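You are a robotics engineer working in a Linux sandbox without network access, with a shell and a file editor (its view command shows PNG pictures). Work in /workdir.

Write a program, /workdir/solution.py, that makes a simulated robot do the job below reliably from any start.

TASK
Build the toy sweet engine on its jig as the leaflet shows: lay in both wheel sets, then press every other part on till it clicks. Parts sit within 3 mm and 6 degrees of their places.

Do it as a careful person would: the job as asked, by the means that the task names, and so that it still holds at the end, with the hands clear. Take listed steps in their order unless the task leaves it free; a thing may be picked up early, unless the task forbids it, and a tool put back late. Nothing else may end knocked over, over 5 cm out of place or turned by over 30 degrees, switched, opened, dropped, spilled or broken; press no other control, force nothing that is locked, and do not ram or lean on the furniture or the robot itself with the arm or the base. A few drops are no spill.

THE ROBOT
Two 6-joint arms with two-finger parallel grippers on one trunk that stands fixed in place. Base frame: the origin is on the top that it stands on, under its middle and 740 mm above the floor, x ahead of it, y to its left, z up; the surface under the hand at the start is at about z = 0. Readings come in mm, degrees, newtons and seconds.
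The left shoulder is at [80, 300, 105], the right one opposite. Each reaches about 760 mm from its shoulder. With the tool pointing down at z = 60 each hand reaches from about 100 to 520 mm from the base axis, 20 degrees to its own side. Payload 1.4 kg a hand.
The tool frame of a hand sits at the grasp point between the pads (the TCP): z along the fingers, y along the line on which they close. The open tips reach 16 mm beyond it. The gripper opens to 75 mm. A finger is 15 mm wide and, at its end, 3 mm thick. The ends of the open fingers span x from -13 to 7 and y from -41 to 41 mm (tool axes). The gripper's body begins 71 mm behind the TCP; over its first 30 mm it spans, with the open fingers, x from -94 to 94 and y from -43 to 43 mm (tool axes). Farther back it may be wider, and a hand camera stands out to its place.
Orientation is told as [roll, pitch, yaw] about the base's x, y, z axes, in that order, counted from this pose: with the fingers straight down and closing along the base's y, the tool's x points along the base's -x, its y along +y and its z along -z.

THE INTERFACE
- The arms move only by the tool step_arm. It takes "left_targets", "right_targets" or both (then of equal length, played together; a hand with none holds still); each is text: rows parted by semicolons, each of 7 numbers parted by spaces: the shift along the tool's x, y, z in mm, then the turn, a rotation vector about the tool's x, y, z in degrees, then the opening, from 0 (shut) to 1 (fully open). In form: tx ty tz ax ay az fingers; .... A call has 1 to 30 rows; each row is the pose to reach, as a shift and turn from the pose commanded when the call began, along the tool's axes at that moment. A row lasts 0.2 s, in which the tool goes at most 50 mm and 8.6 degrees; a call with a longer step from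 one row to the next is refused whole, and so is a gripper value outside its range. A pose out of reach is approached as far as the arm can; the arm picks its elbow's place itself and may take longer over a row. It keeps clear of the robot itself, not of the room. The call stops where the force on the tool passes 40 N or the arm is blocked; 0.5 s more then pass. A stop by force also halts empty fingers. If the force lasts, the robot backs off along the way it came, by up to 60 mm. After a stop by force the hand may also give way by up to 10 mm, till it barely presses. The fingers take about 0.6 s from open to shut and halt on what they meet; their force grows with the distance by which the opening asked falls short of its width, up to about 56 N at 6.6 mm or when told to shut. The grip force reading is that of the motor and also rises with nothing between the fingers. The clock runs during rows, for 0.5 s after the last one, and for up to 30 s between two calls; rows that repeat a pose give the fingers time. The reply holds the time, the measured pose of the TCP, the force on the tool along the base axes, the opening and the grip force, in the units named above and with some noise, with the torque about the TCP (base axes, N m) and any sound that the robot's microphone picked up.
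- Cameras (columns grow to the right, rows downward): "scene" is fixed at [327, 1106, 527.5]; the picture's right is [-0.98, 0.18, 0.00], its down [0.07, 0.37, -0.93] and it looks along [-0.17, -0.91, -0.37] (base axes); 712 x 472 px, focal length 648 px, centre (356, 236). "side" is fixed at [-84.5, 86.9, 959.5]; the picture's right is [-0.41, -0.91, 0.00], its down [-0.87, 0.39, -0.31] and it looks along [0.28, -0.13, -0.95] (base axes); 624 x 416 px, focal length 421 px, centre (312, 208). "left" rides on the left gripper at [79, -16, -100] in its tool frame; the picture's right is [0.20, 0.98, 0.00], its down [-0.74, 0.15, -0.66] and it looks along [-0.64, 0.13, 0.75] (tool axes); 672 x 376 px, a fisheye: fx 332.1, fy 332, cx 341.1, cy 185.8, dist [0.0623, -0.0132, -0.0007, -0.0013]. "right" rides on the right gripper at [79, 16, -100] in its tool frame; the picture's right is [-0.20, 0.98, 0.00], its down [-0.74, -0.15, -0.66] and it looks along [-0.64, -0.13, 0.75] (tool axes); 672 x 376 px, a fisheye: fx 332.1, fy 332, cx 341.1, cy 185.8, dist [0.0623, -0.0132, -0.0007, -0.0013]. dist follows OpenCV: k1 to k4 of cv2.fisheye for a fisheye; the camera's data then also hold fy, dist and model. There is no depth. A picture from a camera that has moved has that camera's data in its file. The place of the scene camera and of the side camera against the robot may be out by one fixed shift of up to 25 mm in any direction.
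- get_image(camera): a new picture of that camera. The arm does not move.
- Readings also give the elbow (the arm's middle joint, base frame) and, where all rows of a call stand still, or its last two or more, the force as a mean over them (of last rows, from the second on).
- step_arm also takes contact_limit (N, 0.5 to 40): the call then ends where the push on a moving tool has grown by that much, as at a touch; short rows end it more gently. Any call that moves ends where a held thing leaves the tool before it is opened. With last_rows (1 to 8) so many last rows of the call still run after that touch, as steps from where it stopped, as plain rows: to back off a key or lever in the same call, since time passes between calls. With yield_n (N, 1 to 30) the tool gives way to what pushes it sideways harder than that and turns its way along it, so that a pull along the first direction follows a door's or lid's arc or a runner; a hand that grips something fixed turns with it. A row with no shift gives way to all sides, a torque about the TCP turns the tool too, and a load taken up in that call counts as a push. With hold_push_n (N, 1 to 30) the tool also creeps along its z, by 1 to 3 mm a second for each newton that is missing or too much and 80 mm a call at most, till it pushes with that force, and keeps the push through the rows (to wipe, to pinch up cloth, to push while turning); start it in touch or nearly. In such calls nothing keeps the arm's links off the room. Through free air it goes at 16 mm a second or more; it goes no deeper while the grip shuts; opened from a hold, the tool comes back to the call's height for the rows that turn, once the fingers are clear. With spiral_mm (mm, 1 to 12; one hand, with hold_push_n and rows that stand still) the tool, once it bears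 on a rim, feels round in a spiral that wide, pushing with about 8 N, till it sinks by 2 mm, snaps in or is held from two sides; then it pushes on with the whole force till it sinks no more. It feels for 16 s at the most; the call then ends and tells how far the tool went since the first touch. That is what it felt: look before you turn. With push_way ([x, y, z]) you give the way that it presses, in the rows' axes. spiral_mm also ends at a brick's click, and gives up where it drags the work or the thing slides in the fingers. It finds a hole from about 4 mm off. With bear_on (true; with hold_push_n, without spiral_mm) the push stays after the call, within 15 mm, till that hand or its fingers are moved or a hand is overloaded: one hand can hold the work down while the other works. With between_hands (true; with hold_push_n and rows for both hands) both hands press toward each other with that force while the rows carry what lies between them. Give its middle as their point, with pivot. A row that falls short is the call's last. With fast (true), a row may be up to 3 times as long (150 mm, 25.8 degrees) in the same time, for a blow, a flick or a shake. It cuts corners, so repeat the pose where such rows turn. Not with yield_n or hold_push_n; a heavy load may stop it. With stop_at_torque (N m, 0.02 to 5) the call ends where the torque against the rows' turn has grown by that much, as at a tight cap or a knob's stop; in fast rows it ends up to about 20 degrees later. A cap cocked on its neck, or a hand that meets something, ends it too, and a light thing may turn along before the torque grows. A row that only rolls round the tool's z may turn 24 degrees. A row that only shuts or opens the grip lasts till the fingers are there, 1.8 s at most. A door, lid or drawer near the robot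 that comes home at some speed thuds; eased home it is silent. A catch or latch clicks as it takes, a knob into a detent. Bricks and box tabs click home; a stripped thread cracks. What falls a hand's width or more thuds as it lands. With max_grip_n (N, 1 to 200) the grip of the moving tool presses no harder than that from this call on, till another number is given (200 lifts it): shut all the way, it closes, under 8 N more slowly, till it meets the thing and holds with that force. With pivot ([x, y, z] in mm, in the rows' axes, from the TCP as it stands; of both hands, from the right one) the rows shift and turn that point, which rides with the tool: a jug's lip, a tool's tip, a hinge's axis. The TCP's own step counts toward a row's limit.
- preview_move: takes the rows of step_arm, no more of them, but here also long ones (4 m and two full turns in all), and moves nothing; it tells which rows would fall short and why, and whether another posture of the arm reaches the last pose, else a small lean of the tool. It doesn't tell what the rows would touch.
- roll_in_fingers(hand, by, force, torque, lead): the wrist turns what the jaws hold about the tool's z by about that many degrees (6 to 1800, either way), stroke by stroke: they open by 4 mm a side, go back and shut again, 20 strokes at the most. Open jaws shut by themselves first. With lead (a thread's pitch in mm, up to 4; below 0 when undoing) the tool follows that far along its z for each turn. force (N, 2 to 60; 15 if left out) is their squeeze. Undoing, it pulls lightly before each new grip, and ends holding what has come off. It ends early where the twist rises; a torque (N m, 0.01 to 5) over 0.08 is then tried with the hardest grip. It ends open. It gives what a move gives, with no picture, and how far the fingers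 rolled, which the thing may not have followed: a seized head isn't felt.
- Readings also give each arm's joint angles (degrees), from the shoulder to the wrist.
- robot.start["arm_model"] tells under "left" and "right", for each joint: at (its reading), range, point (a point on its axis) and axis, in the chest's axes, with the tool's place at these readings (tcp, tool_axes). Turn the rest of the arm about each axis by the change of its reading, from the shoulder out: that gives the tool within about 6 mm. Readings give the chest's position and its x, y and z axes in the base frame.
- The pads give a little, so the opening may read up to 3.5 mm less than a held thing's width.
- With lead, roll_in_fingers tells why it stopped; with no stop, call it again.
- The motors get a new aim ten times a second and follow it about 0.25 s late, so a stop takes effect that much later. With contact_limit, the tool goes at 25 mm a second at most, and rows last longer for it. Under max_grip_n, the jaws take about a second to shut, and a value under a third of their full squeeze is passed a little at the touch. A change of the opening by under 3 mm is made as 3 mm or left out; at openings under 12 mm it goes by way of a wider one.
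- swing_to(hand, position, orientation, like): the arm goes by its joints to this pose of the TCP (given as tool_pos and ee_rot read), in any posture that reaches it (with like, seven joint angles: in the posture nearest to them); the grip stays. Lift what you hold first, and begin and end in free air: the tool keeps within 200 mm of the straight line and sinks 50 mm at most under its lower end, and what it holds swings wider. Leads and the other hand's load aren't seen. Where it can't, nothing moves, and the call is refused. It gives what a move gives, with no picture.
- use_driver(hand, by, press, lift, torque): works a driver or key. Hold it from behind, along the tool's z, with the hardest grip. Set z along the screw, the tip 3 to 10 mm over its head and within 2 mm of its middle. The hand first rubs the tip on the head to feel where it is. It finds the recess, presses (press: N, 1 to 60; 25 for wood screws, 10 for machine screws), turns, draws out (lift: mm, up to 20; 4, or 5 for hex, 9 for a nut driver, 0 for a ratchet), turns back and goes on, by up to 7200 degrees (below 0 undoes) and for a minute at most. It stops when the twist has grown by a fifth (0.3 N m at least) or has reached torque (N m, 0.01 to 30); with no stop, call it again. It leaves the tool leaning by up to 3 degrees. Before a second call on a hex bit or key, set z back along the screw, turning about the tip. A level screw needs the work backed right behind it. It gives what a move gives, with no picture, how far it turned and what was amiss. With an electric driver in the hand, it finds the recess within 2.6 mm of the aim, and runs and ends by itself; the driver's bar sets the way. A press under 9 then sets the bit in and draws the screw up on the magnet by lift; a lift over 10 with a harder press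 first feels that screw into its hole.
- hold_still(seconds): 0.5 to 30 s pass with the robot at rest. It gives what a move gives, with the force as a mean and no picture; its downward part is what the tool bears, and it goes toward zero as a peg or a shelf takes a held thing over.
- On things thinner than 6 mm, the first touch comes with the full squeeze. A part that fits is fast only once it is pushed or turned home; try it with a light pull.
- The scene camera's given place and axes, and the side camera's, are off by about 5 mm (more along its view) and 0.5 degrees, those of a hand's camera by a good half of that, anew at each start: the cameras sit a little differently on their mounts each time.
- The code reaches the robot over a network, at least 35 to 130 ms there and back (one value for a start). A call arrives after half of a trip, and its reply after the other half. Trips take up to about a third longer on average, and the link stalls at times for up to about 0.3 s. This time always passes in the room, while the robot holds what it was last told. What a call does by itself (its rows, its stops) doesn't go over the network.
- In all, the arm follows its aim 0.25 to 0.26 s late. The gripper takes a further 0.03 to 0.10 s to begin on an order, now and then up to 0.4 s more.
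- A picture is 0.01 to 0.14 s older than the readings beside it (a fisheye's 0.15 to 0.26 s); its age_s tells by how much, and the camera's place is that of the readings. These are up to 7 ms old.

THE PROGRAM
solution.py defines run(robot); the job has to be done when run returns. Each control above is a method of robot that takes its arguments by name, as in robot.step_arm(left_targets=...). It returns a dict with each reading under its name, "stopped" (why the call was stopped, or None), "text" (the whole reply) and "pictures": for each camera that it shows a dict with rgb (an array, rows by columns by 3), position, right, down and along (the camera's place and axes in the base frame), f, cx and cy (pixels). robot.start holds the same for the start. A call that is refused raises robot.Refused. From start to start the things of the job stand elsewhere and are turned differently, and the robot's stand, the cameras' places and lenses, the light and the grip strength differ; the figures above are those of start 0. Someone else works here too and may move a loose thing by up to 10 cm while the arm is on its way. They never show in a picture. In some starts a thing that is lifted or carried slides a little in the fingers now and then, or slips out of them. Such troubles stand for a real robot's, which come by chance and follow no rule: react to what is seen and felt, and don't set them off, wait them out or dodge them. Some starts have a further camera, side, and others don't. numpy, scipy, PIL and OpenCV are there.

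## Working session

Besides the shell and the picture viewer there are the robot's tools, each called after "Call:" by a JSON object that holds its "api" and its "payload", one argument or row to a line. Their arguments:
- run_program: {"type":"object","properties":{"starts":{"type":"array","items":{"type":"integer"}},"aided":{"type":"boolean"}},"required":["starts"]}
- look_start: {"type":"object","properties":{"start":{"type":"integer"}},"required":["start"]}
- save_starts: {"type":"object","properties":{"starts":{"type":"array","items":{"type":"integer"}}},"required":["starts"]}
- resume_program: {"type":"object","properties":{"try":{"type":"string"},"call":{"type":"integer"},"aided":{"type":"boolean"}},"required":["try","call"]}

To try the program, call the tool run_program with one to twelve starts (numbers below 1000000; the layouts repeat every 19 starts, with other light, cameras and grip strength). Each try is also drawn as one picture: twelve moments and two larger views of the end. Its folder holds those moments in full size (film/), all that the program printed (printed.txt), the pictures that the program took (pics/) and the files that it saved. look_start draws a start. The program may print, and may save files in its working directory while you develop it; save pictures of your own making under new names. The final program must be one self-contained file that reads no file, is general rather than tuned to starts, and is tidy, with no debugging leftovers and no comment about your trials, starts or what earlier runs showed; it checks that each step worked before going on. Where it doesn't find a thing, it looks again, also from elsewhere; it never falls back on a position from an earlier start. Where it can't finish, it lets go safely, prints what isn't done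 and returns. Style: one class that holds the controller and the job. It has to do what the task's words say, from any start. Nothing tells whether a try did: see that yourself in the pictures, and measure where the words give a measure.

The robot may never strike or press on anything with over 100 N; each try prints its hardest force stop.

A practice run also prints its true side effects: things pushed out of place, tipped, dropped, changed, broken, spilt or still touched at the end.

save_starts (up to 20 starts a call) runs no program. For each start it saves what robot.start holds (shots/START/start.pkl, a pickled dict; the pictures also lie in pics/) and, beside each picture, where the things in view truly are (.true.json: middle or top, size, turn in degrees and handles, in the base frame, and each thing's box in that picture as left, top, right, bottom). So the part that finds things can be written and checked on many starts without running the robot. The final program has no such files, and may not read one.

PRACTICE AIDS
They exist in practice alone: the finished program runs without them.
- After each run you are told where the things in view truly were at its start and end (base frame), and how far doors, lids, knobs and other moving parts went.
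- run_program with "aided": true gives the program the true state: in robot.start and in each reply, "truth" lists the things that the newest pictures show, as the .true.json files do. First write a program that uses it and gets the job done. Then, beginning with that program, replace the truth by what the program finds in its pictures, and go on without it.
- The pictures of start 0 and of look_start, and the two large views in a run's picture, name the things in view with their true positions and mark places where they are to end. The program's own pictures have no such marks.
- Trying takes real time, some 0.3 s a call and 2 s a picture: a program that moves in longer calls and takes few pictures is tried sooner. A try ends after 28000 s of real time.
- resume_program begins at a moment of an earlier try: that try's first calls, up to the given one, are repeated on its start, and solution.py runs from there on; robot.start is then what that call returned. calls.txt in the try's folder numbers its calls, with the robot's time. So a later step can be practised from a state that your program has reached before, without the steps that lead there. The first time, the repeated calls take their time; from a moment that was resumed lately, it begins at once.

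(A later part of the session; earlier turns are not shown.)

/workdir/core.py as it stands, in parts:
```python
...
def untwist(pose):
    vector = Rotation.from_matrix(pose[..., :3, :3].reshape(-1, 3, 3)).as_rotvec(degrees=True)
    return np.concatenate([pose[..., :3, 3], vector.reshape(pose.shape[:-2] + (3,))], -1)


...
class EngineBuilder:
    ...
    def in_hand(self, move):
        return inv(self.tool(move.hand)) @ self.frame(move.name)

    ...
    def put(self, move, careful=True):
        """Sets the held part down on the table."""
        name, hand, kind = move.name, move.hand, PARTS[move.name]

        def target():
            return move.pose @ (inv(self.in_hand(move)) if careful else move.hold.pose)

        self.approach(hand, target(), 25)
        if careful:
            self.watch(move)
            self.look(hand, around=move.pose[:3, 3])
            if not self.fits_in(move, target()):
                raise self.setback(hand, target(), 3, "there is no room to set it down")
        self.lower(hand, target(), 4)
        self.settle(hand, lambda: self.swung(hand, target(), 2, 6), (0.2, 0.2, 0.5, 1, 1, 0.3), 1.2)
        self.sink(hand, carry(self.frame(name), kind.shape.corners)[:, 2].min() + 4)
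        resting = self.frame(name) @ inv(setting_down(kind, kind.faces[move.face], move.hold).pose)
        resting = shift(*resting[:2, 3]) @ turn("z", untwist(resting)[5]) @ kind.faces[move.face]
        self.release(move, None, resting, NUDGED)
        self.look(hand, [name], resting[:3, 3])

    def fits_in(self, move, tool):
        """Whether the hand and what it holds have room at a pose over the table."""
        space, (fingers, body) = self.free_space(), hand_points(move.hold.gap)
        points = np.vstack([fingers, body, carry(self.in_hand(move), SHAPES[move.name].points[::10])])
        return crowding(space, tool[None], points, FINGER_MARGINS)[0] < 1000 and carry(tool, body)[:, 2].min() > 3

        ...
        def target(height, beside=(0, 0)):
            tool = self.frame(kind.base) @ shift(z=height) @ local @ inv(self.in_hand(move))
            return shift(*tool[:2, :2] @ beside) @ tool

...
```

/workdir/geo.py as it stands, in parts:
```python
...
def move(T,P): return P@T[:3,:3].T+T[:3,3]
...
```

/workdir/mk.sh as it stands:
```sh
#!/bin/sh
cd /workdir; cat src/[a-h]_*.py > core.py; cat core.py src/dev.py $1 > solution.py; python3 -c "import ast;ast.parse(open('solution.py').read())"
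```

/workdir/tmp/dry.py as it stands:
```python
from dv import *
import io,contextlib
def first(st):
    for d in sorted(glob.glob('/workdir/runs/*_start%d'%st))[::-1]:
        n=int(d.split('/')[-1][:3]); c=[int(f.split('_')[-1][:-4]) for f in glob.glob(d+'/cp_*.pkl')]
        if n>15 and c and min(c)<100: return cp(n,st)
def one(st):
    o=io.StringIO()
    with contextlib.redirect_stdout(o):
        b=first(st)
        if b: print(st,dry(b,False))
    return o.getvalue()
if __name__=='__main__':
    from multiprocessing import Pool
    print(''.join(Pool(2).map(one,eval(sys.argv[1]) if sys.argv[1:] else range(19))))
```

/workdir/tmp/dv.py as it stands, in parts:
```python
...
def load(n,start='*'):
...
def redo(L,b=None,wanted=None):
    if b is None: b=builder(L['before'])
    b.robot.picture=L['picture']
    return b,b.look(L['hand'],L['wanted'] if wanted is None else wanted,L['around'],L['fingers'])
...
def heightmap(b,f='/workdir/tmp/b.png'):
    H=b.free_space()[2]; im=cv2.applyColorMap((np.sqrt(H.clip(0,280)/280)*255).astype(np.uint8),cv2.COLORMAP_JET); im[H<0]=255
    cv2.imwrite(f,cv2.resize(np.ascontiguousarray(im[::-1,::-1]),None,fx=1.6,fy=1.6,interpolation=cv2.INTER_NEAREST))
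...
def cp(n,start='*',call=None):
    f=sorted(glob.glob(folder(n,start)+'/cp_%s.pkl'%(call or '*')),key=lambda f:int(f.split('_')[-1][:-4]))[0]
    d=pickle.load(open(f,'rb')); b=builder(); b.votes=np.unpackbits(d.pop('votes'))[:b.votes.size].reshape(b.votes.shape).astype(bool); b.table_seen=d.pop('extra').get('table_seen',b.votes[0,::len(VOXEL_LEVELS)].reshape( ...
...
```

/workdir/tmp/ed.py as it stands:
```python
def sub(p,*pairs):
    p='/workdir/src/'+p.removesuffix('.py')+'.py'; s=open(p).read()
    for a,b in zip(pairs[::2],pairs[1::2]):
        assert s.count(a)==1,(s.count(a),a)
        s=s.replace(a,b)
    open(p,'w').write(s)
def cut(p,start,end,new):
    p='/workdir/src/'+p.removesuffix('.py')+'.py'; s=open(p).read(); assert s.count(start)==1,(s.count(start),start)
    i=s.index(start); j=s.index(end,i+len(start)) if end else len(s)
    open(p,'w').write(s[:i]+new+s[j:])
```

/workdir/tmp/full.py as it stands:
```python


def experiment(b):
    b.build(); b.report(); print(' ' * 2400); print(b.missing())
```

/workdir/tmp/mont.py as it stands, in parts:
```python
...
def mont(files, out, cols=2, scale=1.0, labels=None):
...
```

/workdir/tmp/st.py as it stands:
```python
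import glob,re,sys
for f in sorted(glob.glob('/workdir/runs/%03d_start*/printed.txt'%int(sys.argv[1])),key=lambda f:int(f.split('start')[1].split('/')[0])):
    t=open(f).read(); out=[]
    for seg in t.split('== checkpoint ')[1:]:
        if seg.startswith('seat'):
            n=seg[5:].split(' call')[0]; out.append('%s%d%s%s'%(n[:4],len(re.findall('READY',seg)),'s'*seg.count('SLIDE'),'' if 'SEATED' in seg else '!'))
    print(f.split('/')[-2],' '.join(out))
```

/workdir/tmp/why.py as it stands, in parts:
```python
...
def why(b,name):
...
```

```bash
cd /workdir/tmp && cat > p.py <<'E'
from ed import *
sub('h_job','''        """Sets the held part down on the table."""
''','''        """Sets the held part down on the table; with care, that makes up for how it has come to lie in the fingers."""
''','''            if not self.fits_in(move, target()):
''','''            careful = self.fits_in(move, target()) or norm(untwist(self.in_hand(move) @ move.hold.pose)) > 6
            if not self.fits_in(move, target()):
''')
E
python3 p.py; cd ..; ./mk.sh tmp/full.py;  OMP_NUM_THREADS=1 python3 tmp/dry.py "[0,5]"; cat > tmp/x.py <<'E'
from dv import *
for st,ns,name in ((10,(668,684),'dome'),(14,(495,512,522),'bunker')):
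    G=load(20,st)
    for n in ns: b,v=redo(G['at'][n]); print(n,v.fits[name].presence)
E
python3 tmp/x.py
```

```text
0 [2, 1, 1, 3, 2, 2, 1, 2, 3]
5 [1, 1, 1, 3, 2, 2, 1, 2, 2]

668 0.7562366794812017
684 0.6986905291971633
495 0.6399419628495777
512 0.6710355841609166
522 0.6749546857946477
```

Call:
{"api": "run_program", "payload": {
  "starts": [0,5,7,11,12,13,16,17,18,4],
  "aided": true
}}

```text
start 0: the program ran to its end; ended at 944 s after 743 calls; force stops 0; side effects: none; picture: runs/021_start0/film.png
truly, at the start (base frame, mm): wheel set middle [170.0, 264.0, 14.0], turned -50.0 degrees; wheel set middle [294.0, 253.0, 14.0], turned -99.0 degrees; engine deck middle [365.0, -13.0, 8.0], turned -77.0 degrees; sweet-filled boiler middle [365.0, 306.0, 15.0], turned -95.0 degrees; engine cab middle [215.0, -221.0, 16.0], turned 148.0 degrees; cab roof middle [368.0, -257.0, 7.0], turned 53.0 degrees; coal bunker middle [182.0, -45.0, 11.0], turned -162.0 degrees; engine chimney middle [109.0, 126.0, 9.0], turned -109.0 degrees; steam dome middle [175.0, 195.0, 8.0], turned -46.0 degrees; hopper lid middle [356.0, 415.0, 15.0], turned -78.0 degrees; straw magazine middle [223.0, 346.0, 32.0], turned 12.0 degrees; spill pan middle [217.0, 422.0, 9.0], turned 12.0 degrees; filling nozzle middle [320.0, 525.0, 20.0], turned -78.0 degrees; filling nozzle middle [275.0, 516.0, 20.0], turned -78.0 degrees; filling nozzle middle [230.0, 506.0, 20.0], turned -78.0 degrees; engine chassis middle [234.0, 80.0, 24.0], turned -78.0 degrees
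truly, at the end (base frame, mm): wheel set middle [226.0, 113.0, 21.0], turned 102.0 degrees; wheel set middle [243.0, 34.0, 21.0], turned -78.0 degrees; engine deck middle [235.0, 73.0, 36.0], turned -78.0 degrees; sweet-filled boiler middle [229.0, 103.0, 60.0], turned -79.0 degrees; engine cab middle [240.0, 48.0, 63.0], turned 102.0 degrees; cab roof middle [240.0, 48.0, 90.0], turned 102.0 degrees; coal bunker middle [246.0, 18.0, 51.0], turned -77.0 degrees; engine chimney middle [224.0, 124.0, 90.0], turned 125.0 degrees; steam dome middle [231.0, 92.0, 86.0], turned 169.0 degrees; straw magazine middle [223.0, 346.0, 32.0], turned 12.0 degrees; spill pan middle [217.0, 422.0, 9.0], turned 12.0 degrees; filling nozzle middle [230.0, 506.0, 20.0], turned -78.0 degrees; filling nozzle middle [185.0, 496.0, 20.0], turned -78.0 degrees; hopper lid middle [356.0, 415.0, 15.0], turned -78.0 degrees; filling nozzle middle [275.0, 516.0, 20.0], turned -78.0 degrees; filling nozzle middle [140.0, 487.0, 20.0], turned -78.0 degrees
                                                                                                                                                                                                                                                                                                                                                                                                                                                                                                                                                                                                                                                                                                                                                                                                                                                                                                                                                                                                                                                                                                                                                                                                                                                                                                                                                                                                        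                                                                                                                                                                                                                                                                                                                                                                                                                                                                                                                                                                                                                                                                                                                                                                                                                                                                                                                                                                                                       
[]
calls 743 pictures 189 real 982s cpu 122s
NOTES ['#100 front wheels: the way there is barred', '#105 room front wheels', '#134 shove front wheels', '#152 find front wheels'] []

start 5: the program ran to its end; ended at 1070 s after 819 calls; force stops 0; side effects: none; picture: runs/021_start5/film.png
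truly, at the start (base frame, mm): wheel set middle [139.0, 111.0, 14.0], turned -118.0 degrees; wheel set middle [218.0, 205.0, 14.0], turned -65.0 degrees; engine deck middle [417.0, -98.0, 8.0], turned 92.0 degrees; sweet-filled boiler middle [283.0, -83.0, 15.0], turned -17.0 degrees; engine cab middle [249.0, -253.0, 16.0], turned 16.0 degrees; cab roof middle [127.0, -169.0, 7.0], turned 139.0 degrees; coal bunker middle [376.0, 56.0, 11.0], turned 82.0 degrees; engine chimney middle [276.0, -141.0, 9.0], turned 60.0 degrees; steam dome middle [404.0, 211.0, 8.0], turned -127.0 degrees; hopper lid middle [430.0, 350.0, 15.0], turned -90.0 degrees; straw magazine middle [284.0, 311.0, 32.0], turned 0.0 degrees; spill pan middle [295.0, 386.0, 9.0], turned 0.0 degrees; filling nozzle middle [417.0, 465.0, 20.0], turned -90.0 degrees; filling nozzle middle [371.0, 465.0, 20.0], turned -90.0 degrees; filling nozzle middle [325.0, 465.0, 20.0], turned -90.0 degrees; nozzle drying block middle [325.0, 465.0, 12.0], turned 0.0 degrees
truly, at the end (base frame, mm): wheel set middle [239.0, 82.0, 21.0], turned -90.0 degrees; wheel set middle [238.0, 1.0, 21.0], turned -91.0 degrees; engine deck middle [238.0, 41.0, 36.0], turned -90.0 degrees; sweet-filled boiler middle [237.0, 72.0, 60.0], turned -90.0 degrees; engine cab middle [238.0, 16.0, 63.0], turned -89.0 degrees; cab roof middle [238.0, 16.0, 90.0], turned 90.0 degrees; coal bunker middle [238.0, -15.0, 51.0], turned 91.0 degrees; engine chimney middle [237.0, 93.0, 90.0], turned 178.0 degrees; steam dome middle [237.0, 61.0, 86.0], turned -160.0 degrees; straw magazine middle [284.0, 311.0, 32.0], turned 0.0 degrees; filling nozzle middle [233.0, 466.0, 20.0], turned -90.0 degrees; filling nozzle middle [279.0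, 466.0, 20.0], turned -90.0 degrees; spill pan middle [295.0, 386.0, 9.0], turned 0.0 degrees; filling nozzle middle [325.0, 465.0, 20.0], turned -90.0 degrees; nozzle drying block middle [325.0, 465.0, 12.0], turned 0.0 degrees; filling nozzle middle [371.0, 465.0, 20.0], turned -90.0 degrees
                                                                                                                                                                                                                                                                                                                                                                                                                                                                                                                                                                                                                                                                                                                                                                                                                                                                                                                                                                                                                                                                                                                                                                                                                                                                                                                                                                                                                                                                                                                                                                                                                                                                                                                                                                                                                                                                                                                                                                                                                                                                                                                                                                                        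                                                                                                                                                    
[]
calls 819 pictures 206 real 1063s cpu 127s
NOTES ['#119 rear wheels: it lies otherwise than planned', '#251 boiler: it has shifted in the fingers', '#539 roof: the way there is barred', '#547 room roof', '#572 shove roof', '#589 find roof'] []

start 7: the program ran to its end; ended at 1166 s after 886 calls; force stops 0; side effects: none; picture: runs/021_start7/film.png
truly, at the start (base frame, mm): wheel set middle [162.0, 235.0, 14.0], turned -106.0 degrees; wheel set middle [420.0, 258.0, 14.0], turned -68.0 degrees; engine deck middle [296.0, -94.0, 8.0], turned 96.0 degrees; sweet-filled boiler middle [144.0, -99.0, 15.0], turned 159.0 degrees; engine cab middle [357.0, 33.0, 16.0], turned -92.0 degrees; cab roof middle [145.0, 10.0, 7.0], turned 83.0 degrees; coal bunker middle [261.0, -203.0, 11.0], turned 121.0 degrees; engine chimney middle [325.0, 161.0, 9.0], turned 70.0 degrees; steam dome middle [150.0, 186.0, 8.0], turned 175.0 degrees; straw magazine middle [328.0, 370.0, 32.0], turned -5.0 degrees; hopper lid middle [476.0, 398.0, 15.0], turned -95.0 degrees; spill pan middle [344.0, 444.0, 9.0], turned -5.0 degrees; filling nozzle middle [426.0, 518.0, 20.0], turned -95.0 degrees; filling nozzle middle [381.0, 521.0, 20.0], turned -95.0 degrees; engine chassis middle [262.0, 112.0, 24.0], turned -95.0 degrees; filling nozzle middle [472.0, 514.0, 20.0], turned -95.0 degrees
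truly, at the end (base frame, mm): wheel set middle [259.0, 65.0, 21.0], turned 87.0 degrees; wheel set middle [264.0, 145.0, 21.0], turned -95.0 degrees; engine deck middle [261.0, 105.0, 36.0], turned -94.0 degrees; sweet-filled boiler middle [264.0, 136.0, 60.0], turned -94.0 degrees; engine cab middle [260.0, 80.0, 63.0], turned -94.0 degrees; cab roof middle [260.0, 80.0, 90.0], turned 87.0 degrees; coal bunker middle [258.0, 49.0, 51.0], turned -93.0 degrees; engine chimney middle [265.0, 157.0, 90.0], turned -1.0 degrees; steam dome middle [263.0, 125.0, 86.0], turned 73.0 degrees; straw magazine middle [328.0, 370.0, 32.0], turned -5.0 degrees; spill pan middle [344.0, 444.0, 9.0], turned -5.0 degrees; filling nozzle middle [289.0, 529.0, 20.0], turned -95.0 degrees; filling nozzle middle [335.0, 525.0, 20.0], turned -95.0 degrees; filling nozzle middle [381.0, 521.0, 20.0], turned -95.0 degrees; nozzle drying block middle [381.0, 521.0, 12.0], turned -5.0 degrees; engine chassis middle [262.0, 112.0, 24.0], turned -94.0 degrees
                                                                                                                                                                                                                                                                                                                                                                                                                                                                                                                                                                                                                                                                                                                                                                                                                                                                                                                                                                                                                                                                                                                                                                                                                                                                                                                                                                                                  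                                                                                                                                                                                                                                                                                                                                                                                                                                                                                                                                                                                                                                                                                                                                                                                                                                                                                       
[]
calls 886 pictures 222 real 1154s cpu 149s
NOTES ['#144 rear wheels: the arm is held up', '#249 deck: it lies otherwise than planned', '#256 deck: it is not where it was', '#258 find deck', '#622 room chimney', '#642 shove chimney', '#653 find chimney', '#746 dome: the way there is barred'] []

start 11: the program ran to its end; ended at 966 s after 741 calls; force stops 0; side effects: none; picture: runs/021_start11/film.png
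truly, at the start (base frame, mm): wheel set middle [157.0, 149.0, 14.0], turned -123.0 degrees; wheel set middle [295.0, 178.0, 14.0], turned -80.0 degrees; engine deck middle [271.0, -169.0, 8.0], turned -4.0 degrees; sweet-filled boiler middle [22.0, -123.0, 15.0], turned 141.0 degrees; engine cab middle [104.0, 35.0, 16.0], turned 74.0 degrees; cab roof middle [333.0, -258.0, 7.0], turned 121.0 degrees; coal bunker middle [257.0, -229.0, 11.0], turned -50.0 degrees; engine chimney middle [237.0, -336.0, 9.0], turned 121.0 degrees; steam dome middle [137.0, -91.0, 8.0], turned 72.0 degrees; spill pan middle [369.0, 312.0, 9.0], turned -10.0 degrees; straw magazine middle [347.0, 240.0, 32.0], turned -10.0 degrees; filling nozzle middle [412.0, 386.0, 20.0], turned -100.0 degrees; filling nozzle middle [367.0, 394.0, 20.0], turned -100.0 degrees; nozzle drying block middle [412.0, 386.0, 12.0], turned -10.0 degrees; hopper lid middle [497.0, 255.0, 15.0], turned -100.0 degrees; filling nozzle middle [503.0, 371.0, 20.0], turned -100.0 degrees
truly, at the end (base frame, mm): wheel set middle [263.0, 22.0, 21.0], turned -100.0 degrees; wheel set middle [250.0, -57.0, 21.0], turned -100.0 degrees; engine deck middle [257.0, -18.0, 36.0], turned -100.0 degrees; sweet-filled boiler middle [262.0, 13.0, 60.0], turned -100.0 degrees; engine cab middle [253.0, -43.0, 63.0], turned -100.0 degrees; cab roof middle [253.0, -43.0, 90.0], turned 80.0 degrees; coal bunker middle [247.0, -73.0, 51.0], turned -100.0 degrees; engine chimney middle [266.0, 33.0, 90.0], turned -158.0 degrees; steam dome middle [260.0, 2.0, 86.0], turned -126.0 degrees; straw magazine middle [347.0, 240.0, 32.0], turned -10.0 degrees; spill pan middle [369.0, 312.0, 9.0], turned -10.0 degrees; nozzle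 drying block middle [412.0, 386.0, 12.0], turned -10.0 degrees; hopper lid middle [497.0, 255.0, 15.0], turned -100.0 degrees; leaflet middle [524.0, -106.0, 133.0], turned -99.0 degrees; engine chassis middle [258.0, -11.0, 24.0], turned -100.0 degrees; powder stirrer middle [528.0, 539.0, 12.0], turned -100.0 degrees
                                                                                                                                                                                                                                                                                                                                                                                                                                                                                                                                                                                                                                                                                                                                                                                                                                                                                                                                                                                                                                                                                                                                                                                                                                                                                                                                                                                                                                                                                                                                                                                                                                                                                                                                                                                                                                                                                                                                                                                                                                                                                                                                                              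                                                                                                                                                                                                                                  
[]
calls 741 pictures 202 real 1016s cpu 124s
NOTES ['#270 boiler: it has shifted in the fingers', '#471 bunker: there is no room to set it down', '#566 roof: it lies otherwise than planned'] []

start 12: the program ran to its end; ended at 974 s after 738 calls; force stops 0; side effects: none; picture: runs/021_start12/film.png
truly, at the start (base frame, mm): wheel set middle [189.0, 221.0, 14.0], turned -83.0 degrees; wheel set middle [371.0, 170.0, 14.0], turned -63.0 degrees; engine deck middle [326.0, -51.0, 8.0], turned -65.0 degrees; sweet-filled boiler middle [133.0, -54.0, 15.0], turned 152.0 degrees; engine cab middle [183.0, -193.0, 16.0], turned -163.0 degrees; cab roof middle [84.0, -141.0, 7.0], turned -146.0 degrees; coal bunker middle [178.0, 166.0, 11.0], turned -16.0 degrees; engine chimney middle [302.0, 176.0, 9.0], turned 11.0 degrees; steam dome middle [372.0, 92.0, 8.0], turned -88.0 degrees; straw magazine middle [331.0, 285.0, 32.0], turned -11.0 degrees; spill pan middle [355.0, 357.0, 9.0], turned -11.0 degrees; hopper lid middle [481.0, 297.0, 15.0], turned -101.0 degrees; filling nozzle middle [445.0, 421.0, 20.0], turned -101.0 degrees; filling nozzle middle [400.0, 430.0, 20.0], turned -101.0 degrees; nozzle drying block middle [400.0, 430.0, 12.0], turned -11.0 degrees; filling nozzle middle [355.0, 438.0, 20.0], turned -101.0 degrees
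truly, at the end (base frame, mm): wheel set middle [244.0, 68.0, 21.0], turned -100.0 degrees; wheel set middle [229.0, -10.0, 21.0], turned -100.0 degrees; engine deck middle [235.0, 29.0, 36.0], turned -100.0 degrees; sweet-filled boiler middle [241.0, 59.0, 60.0], turned -101.0 degrees; engine cab middle [231.0, 4.0, 63.0], turned -99.0 degrees; cab roof middle [231.0, 4.0, 90.0], turned -99.0 degrees; coal bunker middle [225.0, -26.0, 51.0], turned 80.0 degrees; engine chimney middle [245.0, 80.0, 90.0], turned 7.0 degrees; steam dome middle [239.0, 49.0, 86.0], turned -37.0 degrees; filling nozzle middle [310.0, 447.0, 20.0], turned -101.0 degrees; straw magazine middle [331.0, 285.0, 32.0], turned -11.0 degrees; filling nozzle middle [355.0, 438.0, 20.0], turned -101.0 degrees; spill pan middle [355.0, 357.0, 9.0], turned -11.0 degrees; filling nozzle middle [400.0, 430.0, 20.0], turned -101.0 degrees; nozzle drying block middle [400.0, 430.0, 12.0], turned -11.0 degrees; hopper lid middle [481.0, 297.0, 15.0], turned -101.0 degrees
9]] stic [0.23 0.09 0.15 0.26 0.21 0.27]
                                                                                                                                                                                                                                                                                                                                                                                                                                                                                                                                                                                                                                                                                                                                                                                                                                                                                                                                                                                                                                                                                                                                                                                                                                                                                                                                                      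                                                                                                                                                                                                                                                                                                                                                                                                                                                                                                                                                                                                                                                                                                                                                                                                                                                                                                                                                                                                                                                                                                                                          
[]
calls 738 pictures 199 real 1043s cpu 121s
NOTES [] []

start 13: the program ran to its end; ended at 1275 s after 875 calls; force stops 0; side effects: none; picture: runs/021_start13/film.png
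truly, at the start (base frame, mm): wheel set middle [139.0, -97.0, 14.0], turned -62.0 degrees; wheel set middle [193.0, -4.0, 14.0], turned -48.0 degrees; engine deck middle [329.0, 63.0, 8.0], turned 9.0 degrees; sweet-filled boiler middle [400.0, -415.0, 15.0], turned -92.0 degrees; engine cab middle [108.0, -454.0, 16.0], turned -92.0 degrees; cab roof middle [198.0, -277.0, 7.0], turned 177.0 degrees; coal bunker middle [317.0, -316.0, 11.0], turned 119.0 degrees; engine chimney middle [391.0, -215.0, 9.0], turned -67.0 degrees; steam dome middle [139.0, -214.0, 8.0], turned -37.0 degrees; filling nozzle middle [394.0, 284.0, 20.0], turned -82.0 degrees; filling nozzle middle [348.0, 278.0, 20.0], turned -82.0 degrees; filling nozzle middle [303.0, 271.0, 20.0], turned -82.0 degrees; leaflet middle [524.0, -228.0, 133.0], turned -82.0 degrees; nozzle drying block middle [303.0, 271.0, 12.0], turned 8.0 degrees; hopper lid middle [423.0, 172.0, 15.0], turned -82.0 degrees; filling nozzle middle [257.0, 265.0, 20.0], turned -82.0 degrees
truly, at the end (base frame, mm): wheel set middle [274.0, -122.0, 21.0], turned -82.0 degrees; wheel set middle [285.0, -201.0, 21.0], turned -83.0 degrees; engine deck middle [278.0, -161.0, 36.0], turned -82.0 degrees; sweet-filled boiler middle [274.0, -131.0, 60.0], turned -82.0 degrees; engine cab middle [282.0, -186.0, 63.0], turned 98.0 degrees; cab roof middle [198.0, -277.0, 7.0], turned 177.0 degrees; coal bunker middle [286.0, -217.0, 51.0], turned 99.0 degrees; engine chimney middle [391.0, -215.0, 9.0], turned -67.0 degrees; steam dome middle [139.0, -214.0, 8.0], turned -37.0 degrees; filling nozzle middle [257.0, 265.0, 20.0], turned -82.0 degrees; filling nozzle middle [212.0, 258.0, 20.0], turned -82.0 degrees;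 filling nozzle middle [303.0, 271.0, 20.0], turned -82.0 degrees; filling nozzle middle [348.0, 278.0, 20.0], turned -82.0 degrees; nozzle drying block middle [303.0, 271.0, 12.0], turned 8.0 degrees; filling nozzle middle [394.0, 284.0, 20.0], turned -82.0 degrees; powder stirrer middle [366.0, 452.0, 12.0], turned -82.0 degrees
                                                                                                                                                                                                                                                                                                                                                                                                                                                                                                                                                                                                                                                                                                                                                                                                                                                                                                                                                                                                                                                                                                                                                                                                                                                                                                                                                                                                                                                                                                                                                                                                                                                                                                                                                                                                                                                                                                                                                                                                                                                                                                                                                   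                                                                                              
['roof', 'chimney', 'dome']
calls 875 pictures 250 real 1218s cpu 166s
NOTES ['#328 room cab', '#632 room roof', '#652 shove roof', '#652 room roof', '#672 shove roof', '#672 room roof', '#692 shove roof', '#692 room roof', '#712 shove roof', '#712 room roof', '#732 shove roof', '#732 room roof', '#752 shove roof', '#752 room roof'] []

start 16: the program ran to its end; ended at 1040 s after 788 calls; force stops 0; side effects: none; picture: runs/021_start16/film.png
truly, at the start (base frame, mm): wheel set middle [191.0, 198.0, 14.0], turned -115.0 degrees; wheel set middle [331.0, 191.0, 14.0], turned -92.0 degrees; engine deck middle [388.0, 48.0, 8.0], turned -86.0 degrees; sweet-filled boiler middle [107.0, -48.0, 15.0], turned -16.0 degrees; engine cab middle [216.0, -150.0, 16.0], turned -72.0 degrees; cab roof middle [120.0, -180.0, 7.0], turned 49.0 degrees; coal bunker middle [372.0, -137.0, 11.0], turned -55.0 degrees; engine chimney middle [320.0, -74.0, 9.0], turned -46.0 degrees; steam dome middle [270.0, 183.0, 8.0], turned -96.0 degrees; hopper lid middle [404.0, 357.0, 15.0], turned -88.0 degrees; straw magazine middle [261.0, 311.0, 32.0], turned 2.0 degrees; spill pan middle [267.0, 386.0, 9.0], turned 2.0 degrees; filling nozzle middle [386.0, 471.0, 20.0], turned -88.0 degrees; filling nozzle middle [340.0, 469.0, 20.0], turned -88.0 degrees; filling nozzle middle [294.0, 467.0, 20.0], turned -88.0 degrees; nozzle drying block middle [294.0, 467.0, 12.0], turned 2.0 degrees
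truly, at the end (base frame, mm): wheel set middle [225.0, 79.0, 21.0], turned -87.0 degrees; wheel set middle [229.0, -1.0, 21.0], turned -86.0 degrees; engine deck middle [227.0, 39.0, 36.0], turned -87.0 degrees; sweet-filled boiler middle [225.0, 70.0, 60.0], turned -87.0 degrees; engine cab middle [228.0, 14.0, 63.0], turned -88.0 degrees; cab roof middle [228.0, 14.0, 90.0], turned 92.0 degrees; coal bunker middle [230.0, -17.0, 51.0], turned -87.0 degrees; engine chimney middle [224.0, 91.0, 90.0], turned -128.0 degrees; steam dome middle [226.0, 59.0, 86.0], turned 105.0 degrees; straw magazine middle [261.0, 311.0, 32.0], turned 2.0 degrees; spill pan middle [267.0, 386.0, 9.0], turned 2.0 degrees; hopper lid middle [404.0, 357.0, 15.0], turned -88.0 degrees; engine chassis middle [226.0, 46.0, 24.0], turned -87.0 degrees
                                                                                                                                                                                                                                                                                                                                                                                                                                                                                                                                                                                                                                                                                                                                                                                                                                                                                                                                                                                                                                                                                                                                                                                                                                                                                                                                                                                                                                                                                                                                                                                                                   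                                                                                                                                                                                                                                                                                                                                                                                                                                                                                                                                                                                                                                                                                                                                                                                                                                                                 
[]
calls 788 pictures 212 real 1061s cpu 132s
NOTES ['#507 room roof', '#533 shove roof', '#552 find roof'] []

start 17: the program ran to its end; ended at 1044 s after 776 calls; force stops 0; side effects: none; picture: runs/021_start17/film.png
truly, at the start (base frame, mm): wheel set middle [138.0, 144.0, 14.0], turned -106.0 degrees; wheel set middle [198.0, 249.0, 14.0], turned -100.0 degrees; engine deck middle [318.0, 22.0, 8.0], turned -89.0 degrees; sweet-filled boiler middle [216.0, -295.0, 15.0], turned 68.0 degrees; engine cab middle [377.0, 78.0, 16.0], turned 97.0 degrees; cab roof middle [277.0, -127.0, 7.0], turned 13.0 degrees; coal bunker middle [356.0, -146.0, 11.0], turned -38.0 degrees; engine chimney middle [304.0, -213.0, 9.0], turned 140.0 degrees; steam dome middle [309.0, 180.0, 8.0], turned 6.0 degrees; hopper lid middle [387.0, 365.0, 15.0], turned -84.0 degrees; straw magazine middle [247.0, 310.0, 32.0], turned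 6.0 degrees; spill pan middle [250.0, 386.0, 9.0], turned 6.0 degrees; filling nozzle middle [363.0, 478.0, 20.0], turned -84.0 degrees; filling nozzle middle [317.0, 473.0, 20.0], turned -84.0 degrees; filling nozzle middle [271.0, 469.0, 20.0], turned -84.0 degrees; nozzle drying block middle [271.0, 469.0, 12.0], turned 6.0 degrees
truly, at the end (base frame, mm): wheel set middle [225.0, 78.0, 21.0], turned -85.0 degrees; wheel set middle [232.0, -2.0, 21.0], turned 96.0 degrees; engine deck middle [229.0, 37.0, 36.0], turned -84.0 degrees; sweet-filled boiler middle [225.0, 68.0, 60.0], turned -84.0 degrees; engine cab middle [232.0, 12.0, 63.0], turned 97.0 degrees; cab roof middle [232.0, 12.0, 90.0], turned 97.0 degrees; coal bunker middle [235.0, -18.0, 51.0], turned 96.0 degrees; engine chimney middle [223.0, 89.0, 90.0], turned -19.0 degrees; steam dome middle [227.0, 57.0, 86.0], turned -98.0 degrees; straw magazine middle [247.0, 310.0, 32.0], turned 6.0 degrees; filling nozzle middle [226.0, 464.0, 20.0], turned -84.0 degrees; spill pan middle [250.0, 386.0, 9.0], turned 6.0 degrees; filling nozzle middle [180.0, 460.0, 20.0], turned -84.0 degrees; filling nozzle middle [317.0, 473.0, 20.0], turned -84.0 degrees; nozzle drying block middle [271.0, 469.0, 12.0], turned 6.0 degrees; filling nozzle middle [363.0, 478.0, 20.0], turned -84.0 degrees
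                                                                                                                                                                                                                                                                                                                                                                                                                                                                                                                                                                                                                                                                                                                                                                                                                                                                                                                                                                                                                                                                                                                                                                                                                                                                                                                                                                                                                                                                                                                                                                                                                                                                                                                                                                                                                                                                                                                                                                                                                                                                                                                                                                                                                                                                                                                                                                                                                              
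[]
calls 776 pictures 203 real 1072s cpu 124s
NOTES ['#456 find bunker', '#657 dome: it lies otherwise than planned', '#716 dome: it has shifted in the fingers'] []

start 18: the program ran to its end; ended at 1130 s after 888 calls; force stops 0; side effects: none; picture: runs/021_start18/film.png
truly, at the start (base frame, mm): wheel set middle [121.0, 161.0, 14.0], turned -74.0 degrees; wheel set middle [275.0, 197.0, 14.0], turned -86.0 degrees; engine deck middle [380.0, -36.0, 8.0], turned 120.0 degrees; sweet-filled boiler middle [116.0, 55.0, 15.0], turned 9.0 degrees; engine cab middle [181.0, -127.0, 16.0], turned -24.0 degrees; cab roof middle [328.0, -194.0, 7.0], turned 12.0 degrees; coal bunker middle [396.0, 133.0, 11.0], turned 171.0 degrees; engine chimney middle [311.0, 88.0, 9.0], turned 149.0 degrees; steam dome middle [271.0, -232.0, 8.0], turned -159.0 degrees; hopper lid middle [422.0, 369.0, 15.0], turned -86.0 degrees; straw magazine middle [280.0, 319.0, 32.0], turned 4.0 degrees; spill pan middle [285.0, 395.0, 9.0], turned 4.0 degrees; filling nozzle middle [401.0, 483.0, 20.0], turned -86.0 degrees; filling nozzle middle [355.0, 480.0, 20.0], turned -86.0 degrees; filling nozzle middle [309.0, 477.0, 20.0], turned -86.0 degrees; nozzle drying block middle [309.0, 477.0, 12.0], turned 4.0 degrees
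truly, at the end (base frame, mm): wheel set middle [250.0, 87.0, 21.0], turned -87.0 degrees; wheel set middle [256.0, 7.0, 21.0], turned -86.0 degrees; engine deck middle [253.0, 47.0, 36.0], turned -87.0 degrees; sweet-filled boiler middle [251.0, 78.0, 60.0], turned -87.0 degrees; engine cab middle [255.0, 22.0, 63.0], turned -87.0 degrees; cab roof middle [255.0, 22.0, 90.0], turned 93.0 degrees; coal bunker middle [256.0, -9.0, 51.0], turned -86.0 degrees; engine chimney middle [250.0, 98.0, 90.0], turned -147.0 degrees; steam dome middle [252.0, 67.0, 86.0], turned -118.0 degrees; straw magazine middle [280.0, 319.0, 32.0], turned 4.0 degrees; filling nozzle middle [217.0, 470.0, 20.0], turned -86.0 degrees; spill pan middle [285.0, 395.0, 9.0], turned 4.0 degrees; nozzle drying block middle [309.0, 477.0, 12.0], turned 4.0 degrees; filling nozzle middle [355.0, 480.0, 20.0], turned -86.0 degrees; hopper lid middle [422.0, 369.0, 15.0], turned -86.0 degrees; engine chassis middle [253.0, 54.0, 24.0], turned -86.0 degrees
                                                                                                                                                                                                                                                                                                                                                                                                                                                                                                                                                                                                                                                                                                                                                                                                                                                                                                                                                                                                                                                                                                                                                                                                                                                                                                                                                                                                           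                                                                                                                                                                                                                                                                                                                                                                                                                                                                                                                                                                                                                                                                                                                                                                                                                                                     
[]
calls 888 pictures 232 real 1139s cpu 128s
NOTES ['#687 dome: it lies otherwise than planned', '#694 dome: it lies otherwise than planned', '#705 dome: it lies otherwise than planned', '#764 dome: it has shifted in the fingers', '#799 dome: it has shifted in the fingers', '#830 dome: it has shifted in the fingers'] []

start 4: the program ran to its end; ended at 820 s after 479 calls; force stops 0; side effects: none; picture: runs/021_start4/film.png
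truly, at the start (base frame, mm): wheel set middle [110.0, -101.0, 14.0], turned -119.0 degrees; wheel set middle [275.0, 2.0, 14.0], turned -129.0 degrees; engine deck middle [248.0, -500.0, 8.0], turned 166.0 degrees; sweet-filled boiler middle [170.0, -347.0, 15.0], turned 23.0 degrees; engine cab middle [330.0, -224.0, 16.0], turned -173.0 degrees; cab roof middle [68.0, -487.0, 7.0], turned 89.0 degrees; coal bunker middle [238.0, -406.0, 11.0], turned -96.0 degrees; engine chimney middle [327.0, -357.0, 9.0], turned -131.0 degrees; steam dome middle [291.0, -320.0, 8.0], turned -86.0 degrees; filling nozzle middle [381.0, 204.0, 20.0], turned -100.0 degrees; filling nozzle middle [426.0, 197.0, 20.0], turned -100.0 degrees; filling nozzle middle [335.0, 212.0, 20.0], turned -100.0 degrees; nozzle drying block middle [381.0, 204.0, 12.0], turned -10.0 degrees; filling nozzle middle [471.0, 189.0, 20.0], turned -100.0 degrees; powder stirrer middle [495.0, 357.0, 12.0], turned -100.0 degrees; filling nozzle middle [290.0, 219.0, 20.0], turned -100.0 degrees
truly, at the end (base frame, mm): wheel set middle [232.0, -162.0, 21.0], turned -100.0 degrees; wheel set middle [218.0, -241.0, 21.0], turned -99.0 degrees; engine deck middle [279.0, -499.0, 8.0], turned 166.0 degrees; sweet-filled boiler middle [170.0, -347.0, 15.0], turned 23.0 degrees; engine cab middle [330.0, -224.0, 16.0], turned -173.0 degrees; cab roof middle [68.0, -487.0, 7.0], turned 89.0 degrees; coal bunker middle [238.0, -406.0, 11.0], turned -96.0 degrees; engine chimney middle [327.0, -357.0, 9.0], turned -131.0 degrees; steam dome middle [291.0, -320.0, 8.0], turned -86.0 degrees; filling nozzle middle [290.0, 219.0, 20.0], turned -100.0 degrees; filling nozzle middle [335.0, 212.0, 20.0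], turned -100.0 degrees; engine chassis middle [227.0, -194.0, 24.0], turned -100.0 degrees; filling nozzle middle [381.0, 204.0, 20.0], turned -100.0 degrees; nozzle drying block middle [381.0, 204.0, 12.0], turned -10.0 degrees; filling nozzle middle [426.0, 197.0, 20.0], turned -100.0 degrees; leaflet middle [528.0, -313.0, 133.0], turned -104.0 degrees
                                                                                                                                                                                                                                                                                                                                                                                                                                                                                                                                                                                                                                                                                                                                                                                                                                                                                                                                                                                                                                                                                                                                                                                                                                                                                                                                                                                                                                                                                                                                                                                                                                                                                                                                                                                                                                                                                                                                                                                                                                                                                                                        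                                                                                       
['deck', 'boiler', 'cab', 'bunker', 'roof', 'chimney', 'dome']
calls 479 pictures 139 real 675s cpu 99s
NOTES ['#143 find deck', '#222 room deck', '#243 shove deck', '#252 find deck', '#255 room deck', '#276 shove deck', '#276 room deck', '#296 shove deck', '#296 room deck', '#316 shove deck', '#316 room deck', '#336 shove deck', '#336 room deck', '#356 shove deck'] []
```

```bash
cd /workdir && cp -r src tmp/src_v4; python3 tmp/st.py 21; cat > tmp/x.py <<'E'
from why import *
for st,call,name in ((13,652,'roof'),(4,276,'deck')):
    b=cp(21,st,call); why(b,name); heightmap(b,'/workdir/tmp/h%d.png'%st); heightmap(cp(21,st),'/workdir/tmp/g%d.png'%st)
mont([cv2.resize(cv2.imread('/workdir/tmp/%s%d.png'%(k,s)),None,fx=.6,fy=.6) for s in (13,4) for k in 'gh'],'/workdir/tmp/a.png',2,1)
E
python3 tmp/x.py
```

```text
021_start0 fron1 rear1 deck1 boil1 cab1 bunk1 roof1 chim1 dome1
021_start4 fron1 rear1
021_start5 fron1 rear1 deck2 boil1 cab1s bunk1 roof1 chim2 dome1
021_start7 fron1 rear1 deck1 boil1 cab1 bunk1 roof1 chim1 dome1
021_start11 fron2 rear1 deck1 boil1 cab1 bunk1 roof1 chim1 dome1
021_start12 fron1 rear1 deck5 boil1 cab1 bunk1 roof1 chim1 dome1
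021_start13 fron1 rear1 deck2 boil1 cab5 bunk1
021_start16 fron1 rear1 deck1 boil2 cab1 bunk1s roof1 chim1 dome1
021_start17 fron1 rear1 deck1 boil2s cab1 bunk1 roof1 chim1 dome0! dome1
021_start18 fron1 rear1 deck1 boil1 cab1 bunk1 roof1 chim1 dome1! dome0! dome0! dome1
roof 0 [ 199. -276.    7.]
   l (38, 0, 87) -5 333
   l (38, 0, -93) -5 333
   l (43, 1, 177) -5 666
   l (43, 1, -3) -5 333
   r (38, 0, 87) -5 FFF
   r (38, 0, -93) -5 666
   r (43, 1, 177) -5 FFF
   r (43, 1, -3) -5 FFF
deck 0 [ 280. -498.    7.]
   l (34, 0, -104) -5 333
   l (34, 0, 76) -5 333
   l (34, 1, -104) -5 333
   l (34, 1, 76) -5 333
   l (34, 2, -104) -5 333
   l (34, 2, 76) -5 333
   r (34, 0, -104) -5 666
   r (34, 0, 76) -5 FFF
   r (34, 1, -104) -5 666
   r (34, 1, 76) -5 FFF
   r (34, 2, -104) -5 666
   r (34, 2, 76) -5 FFF
```

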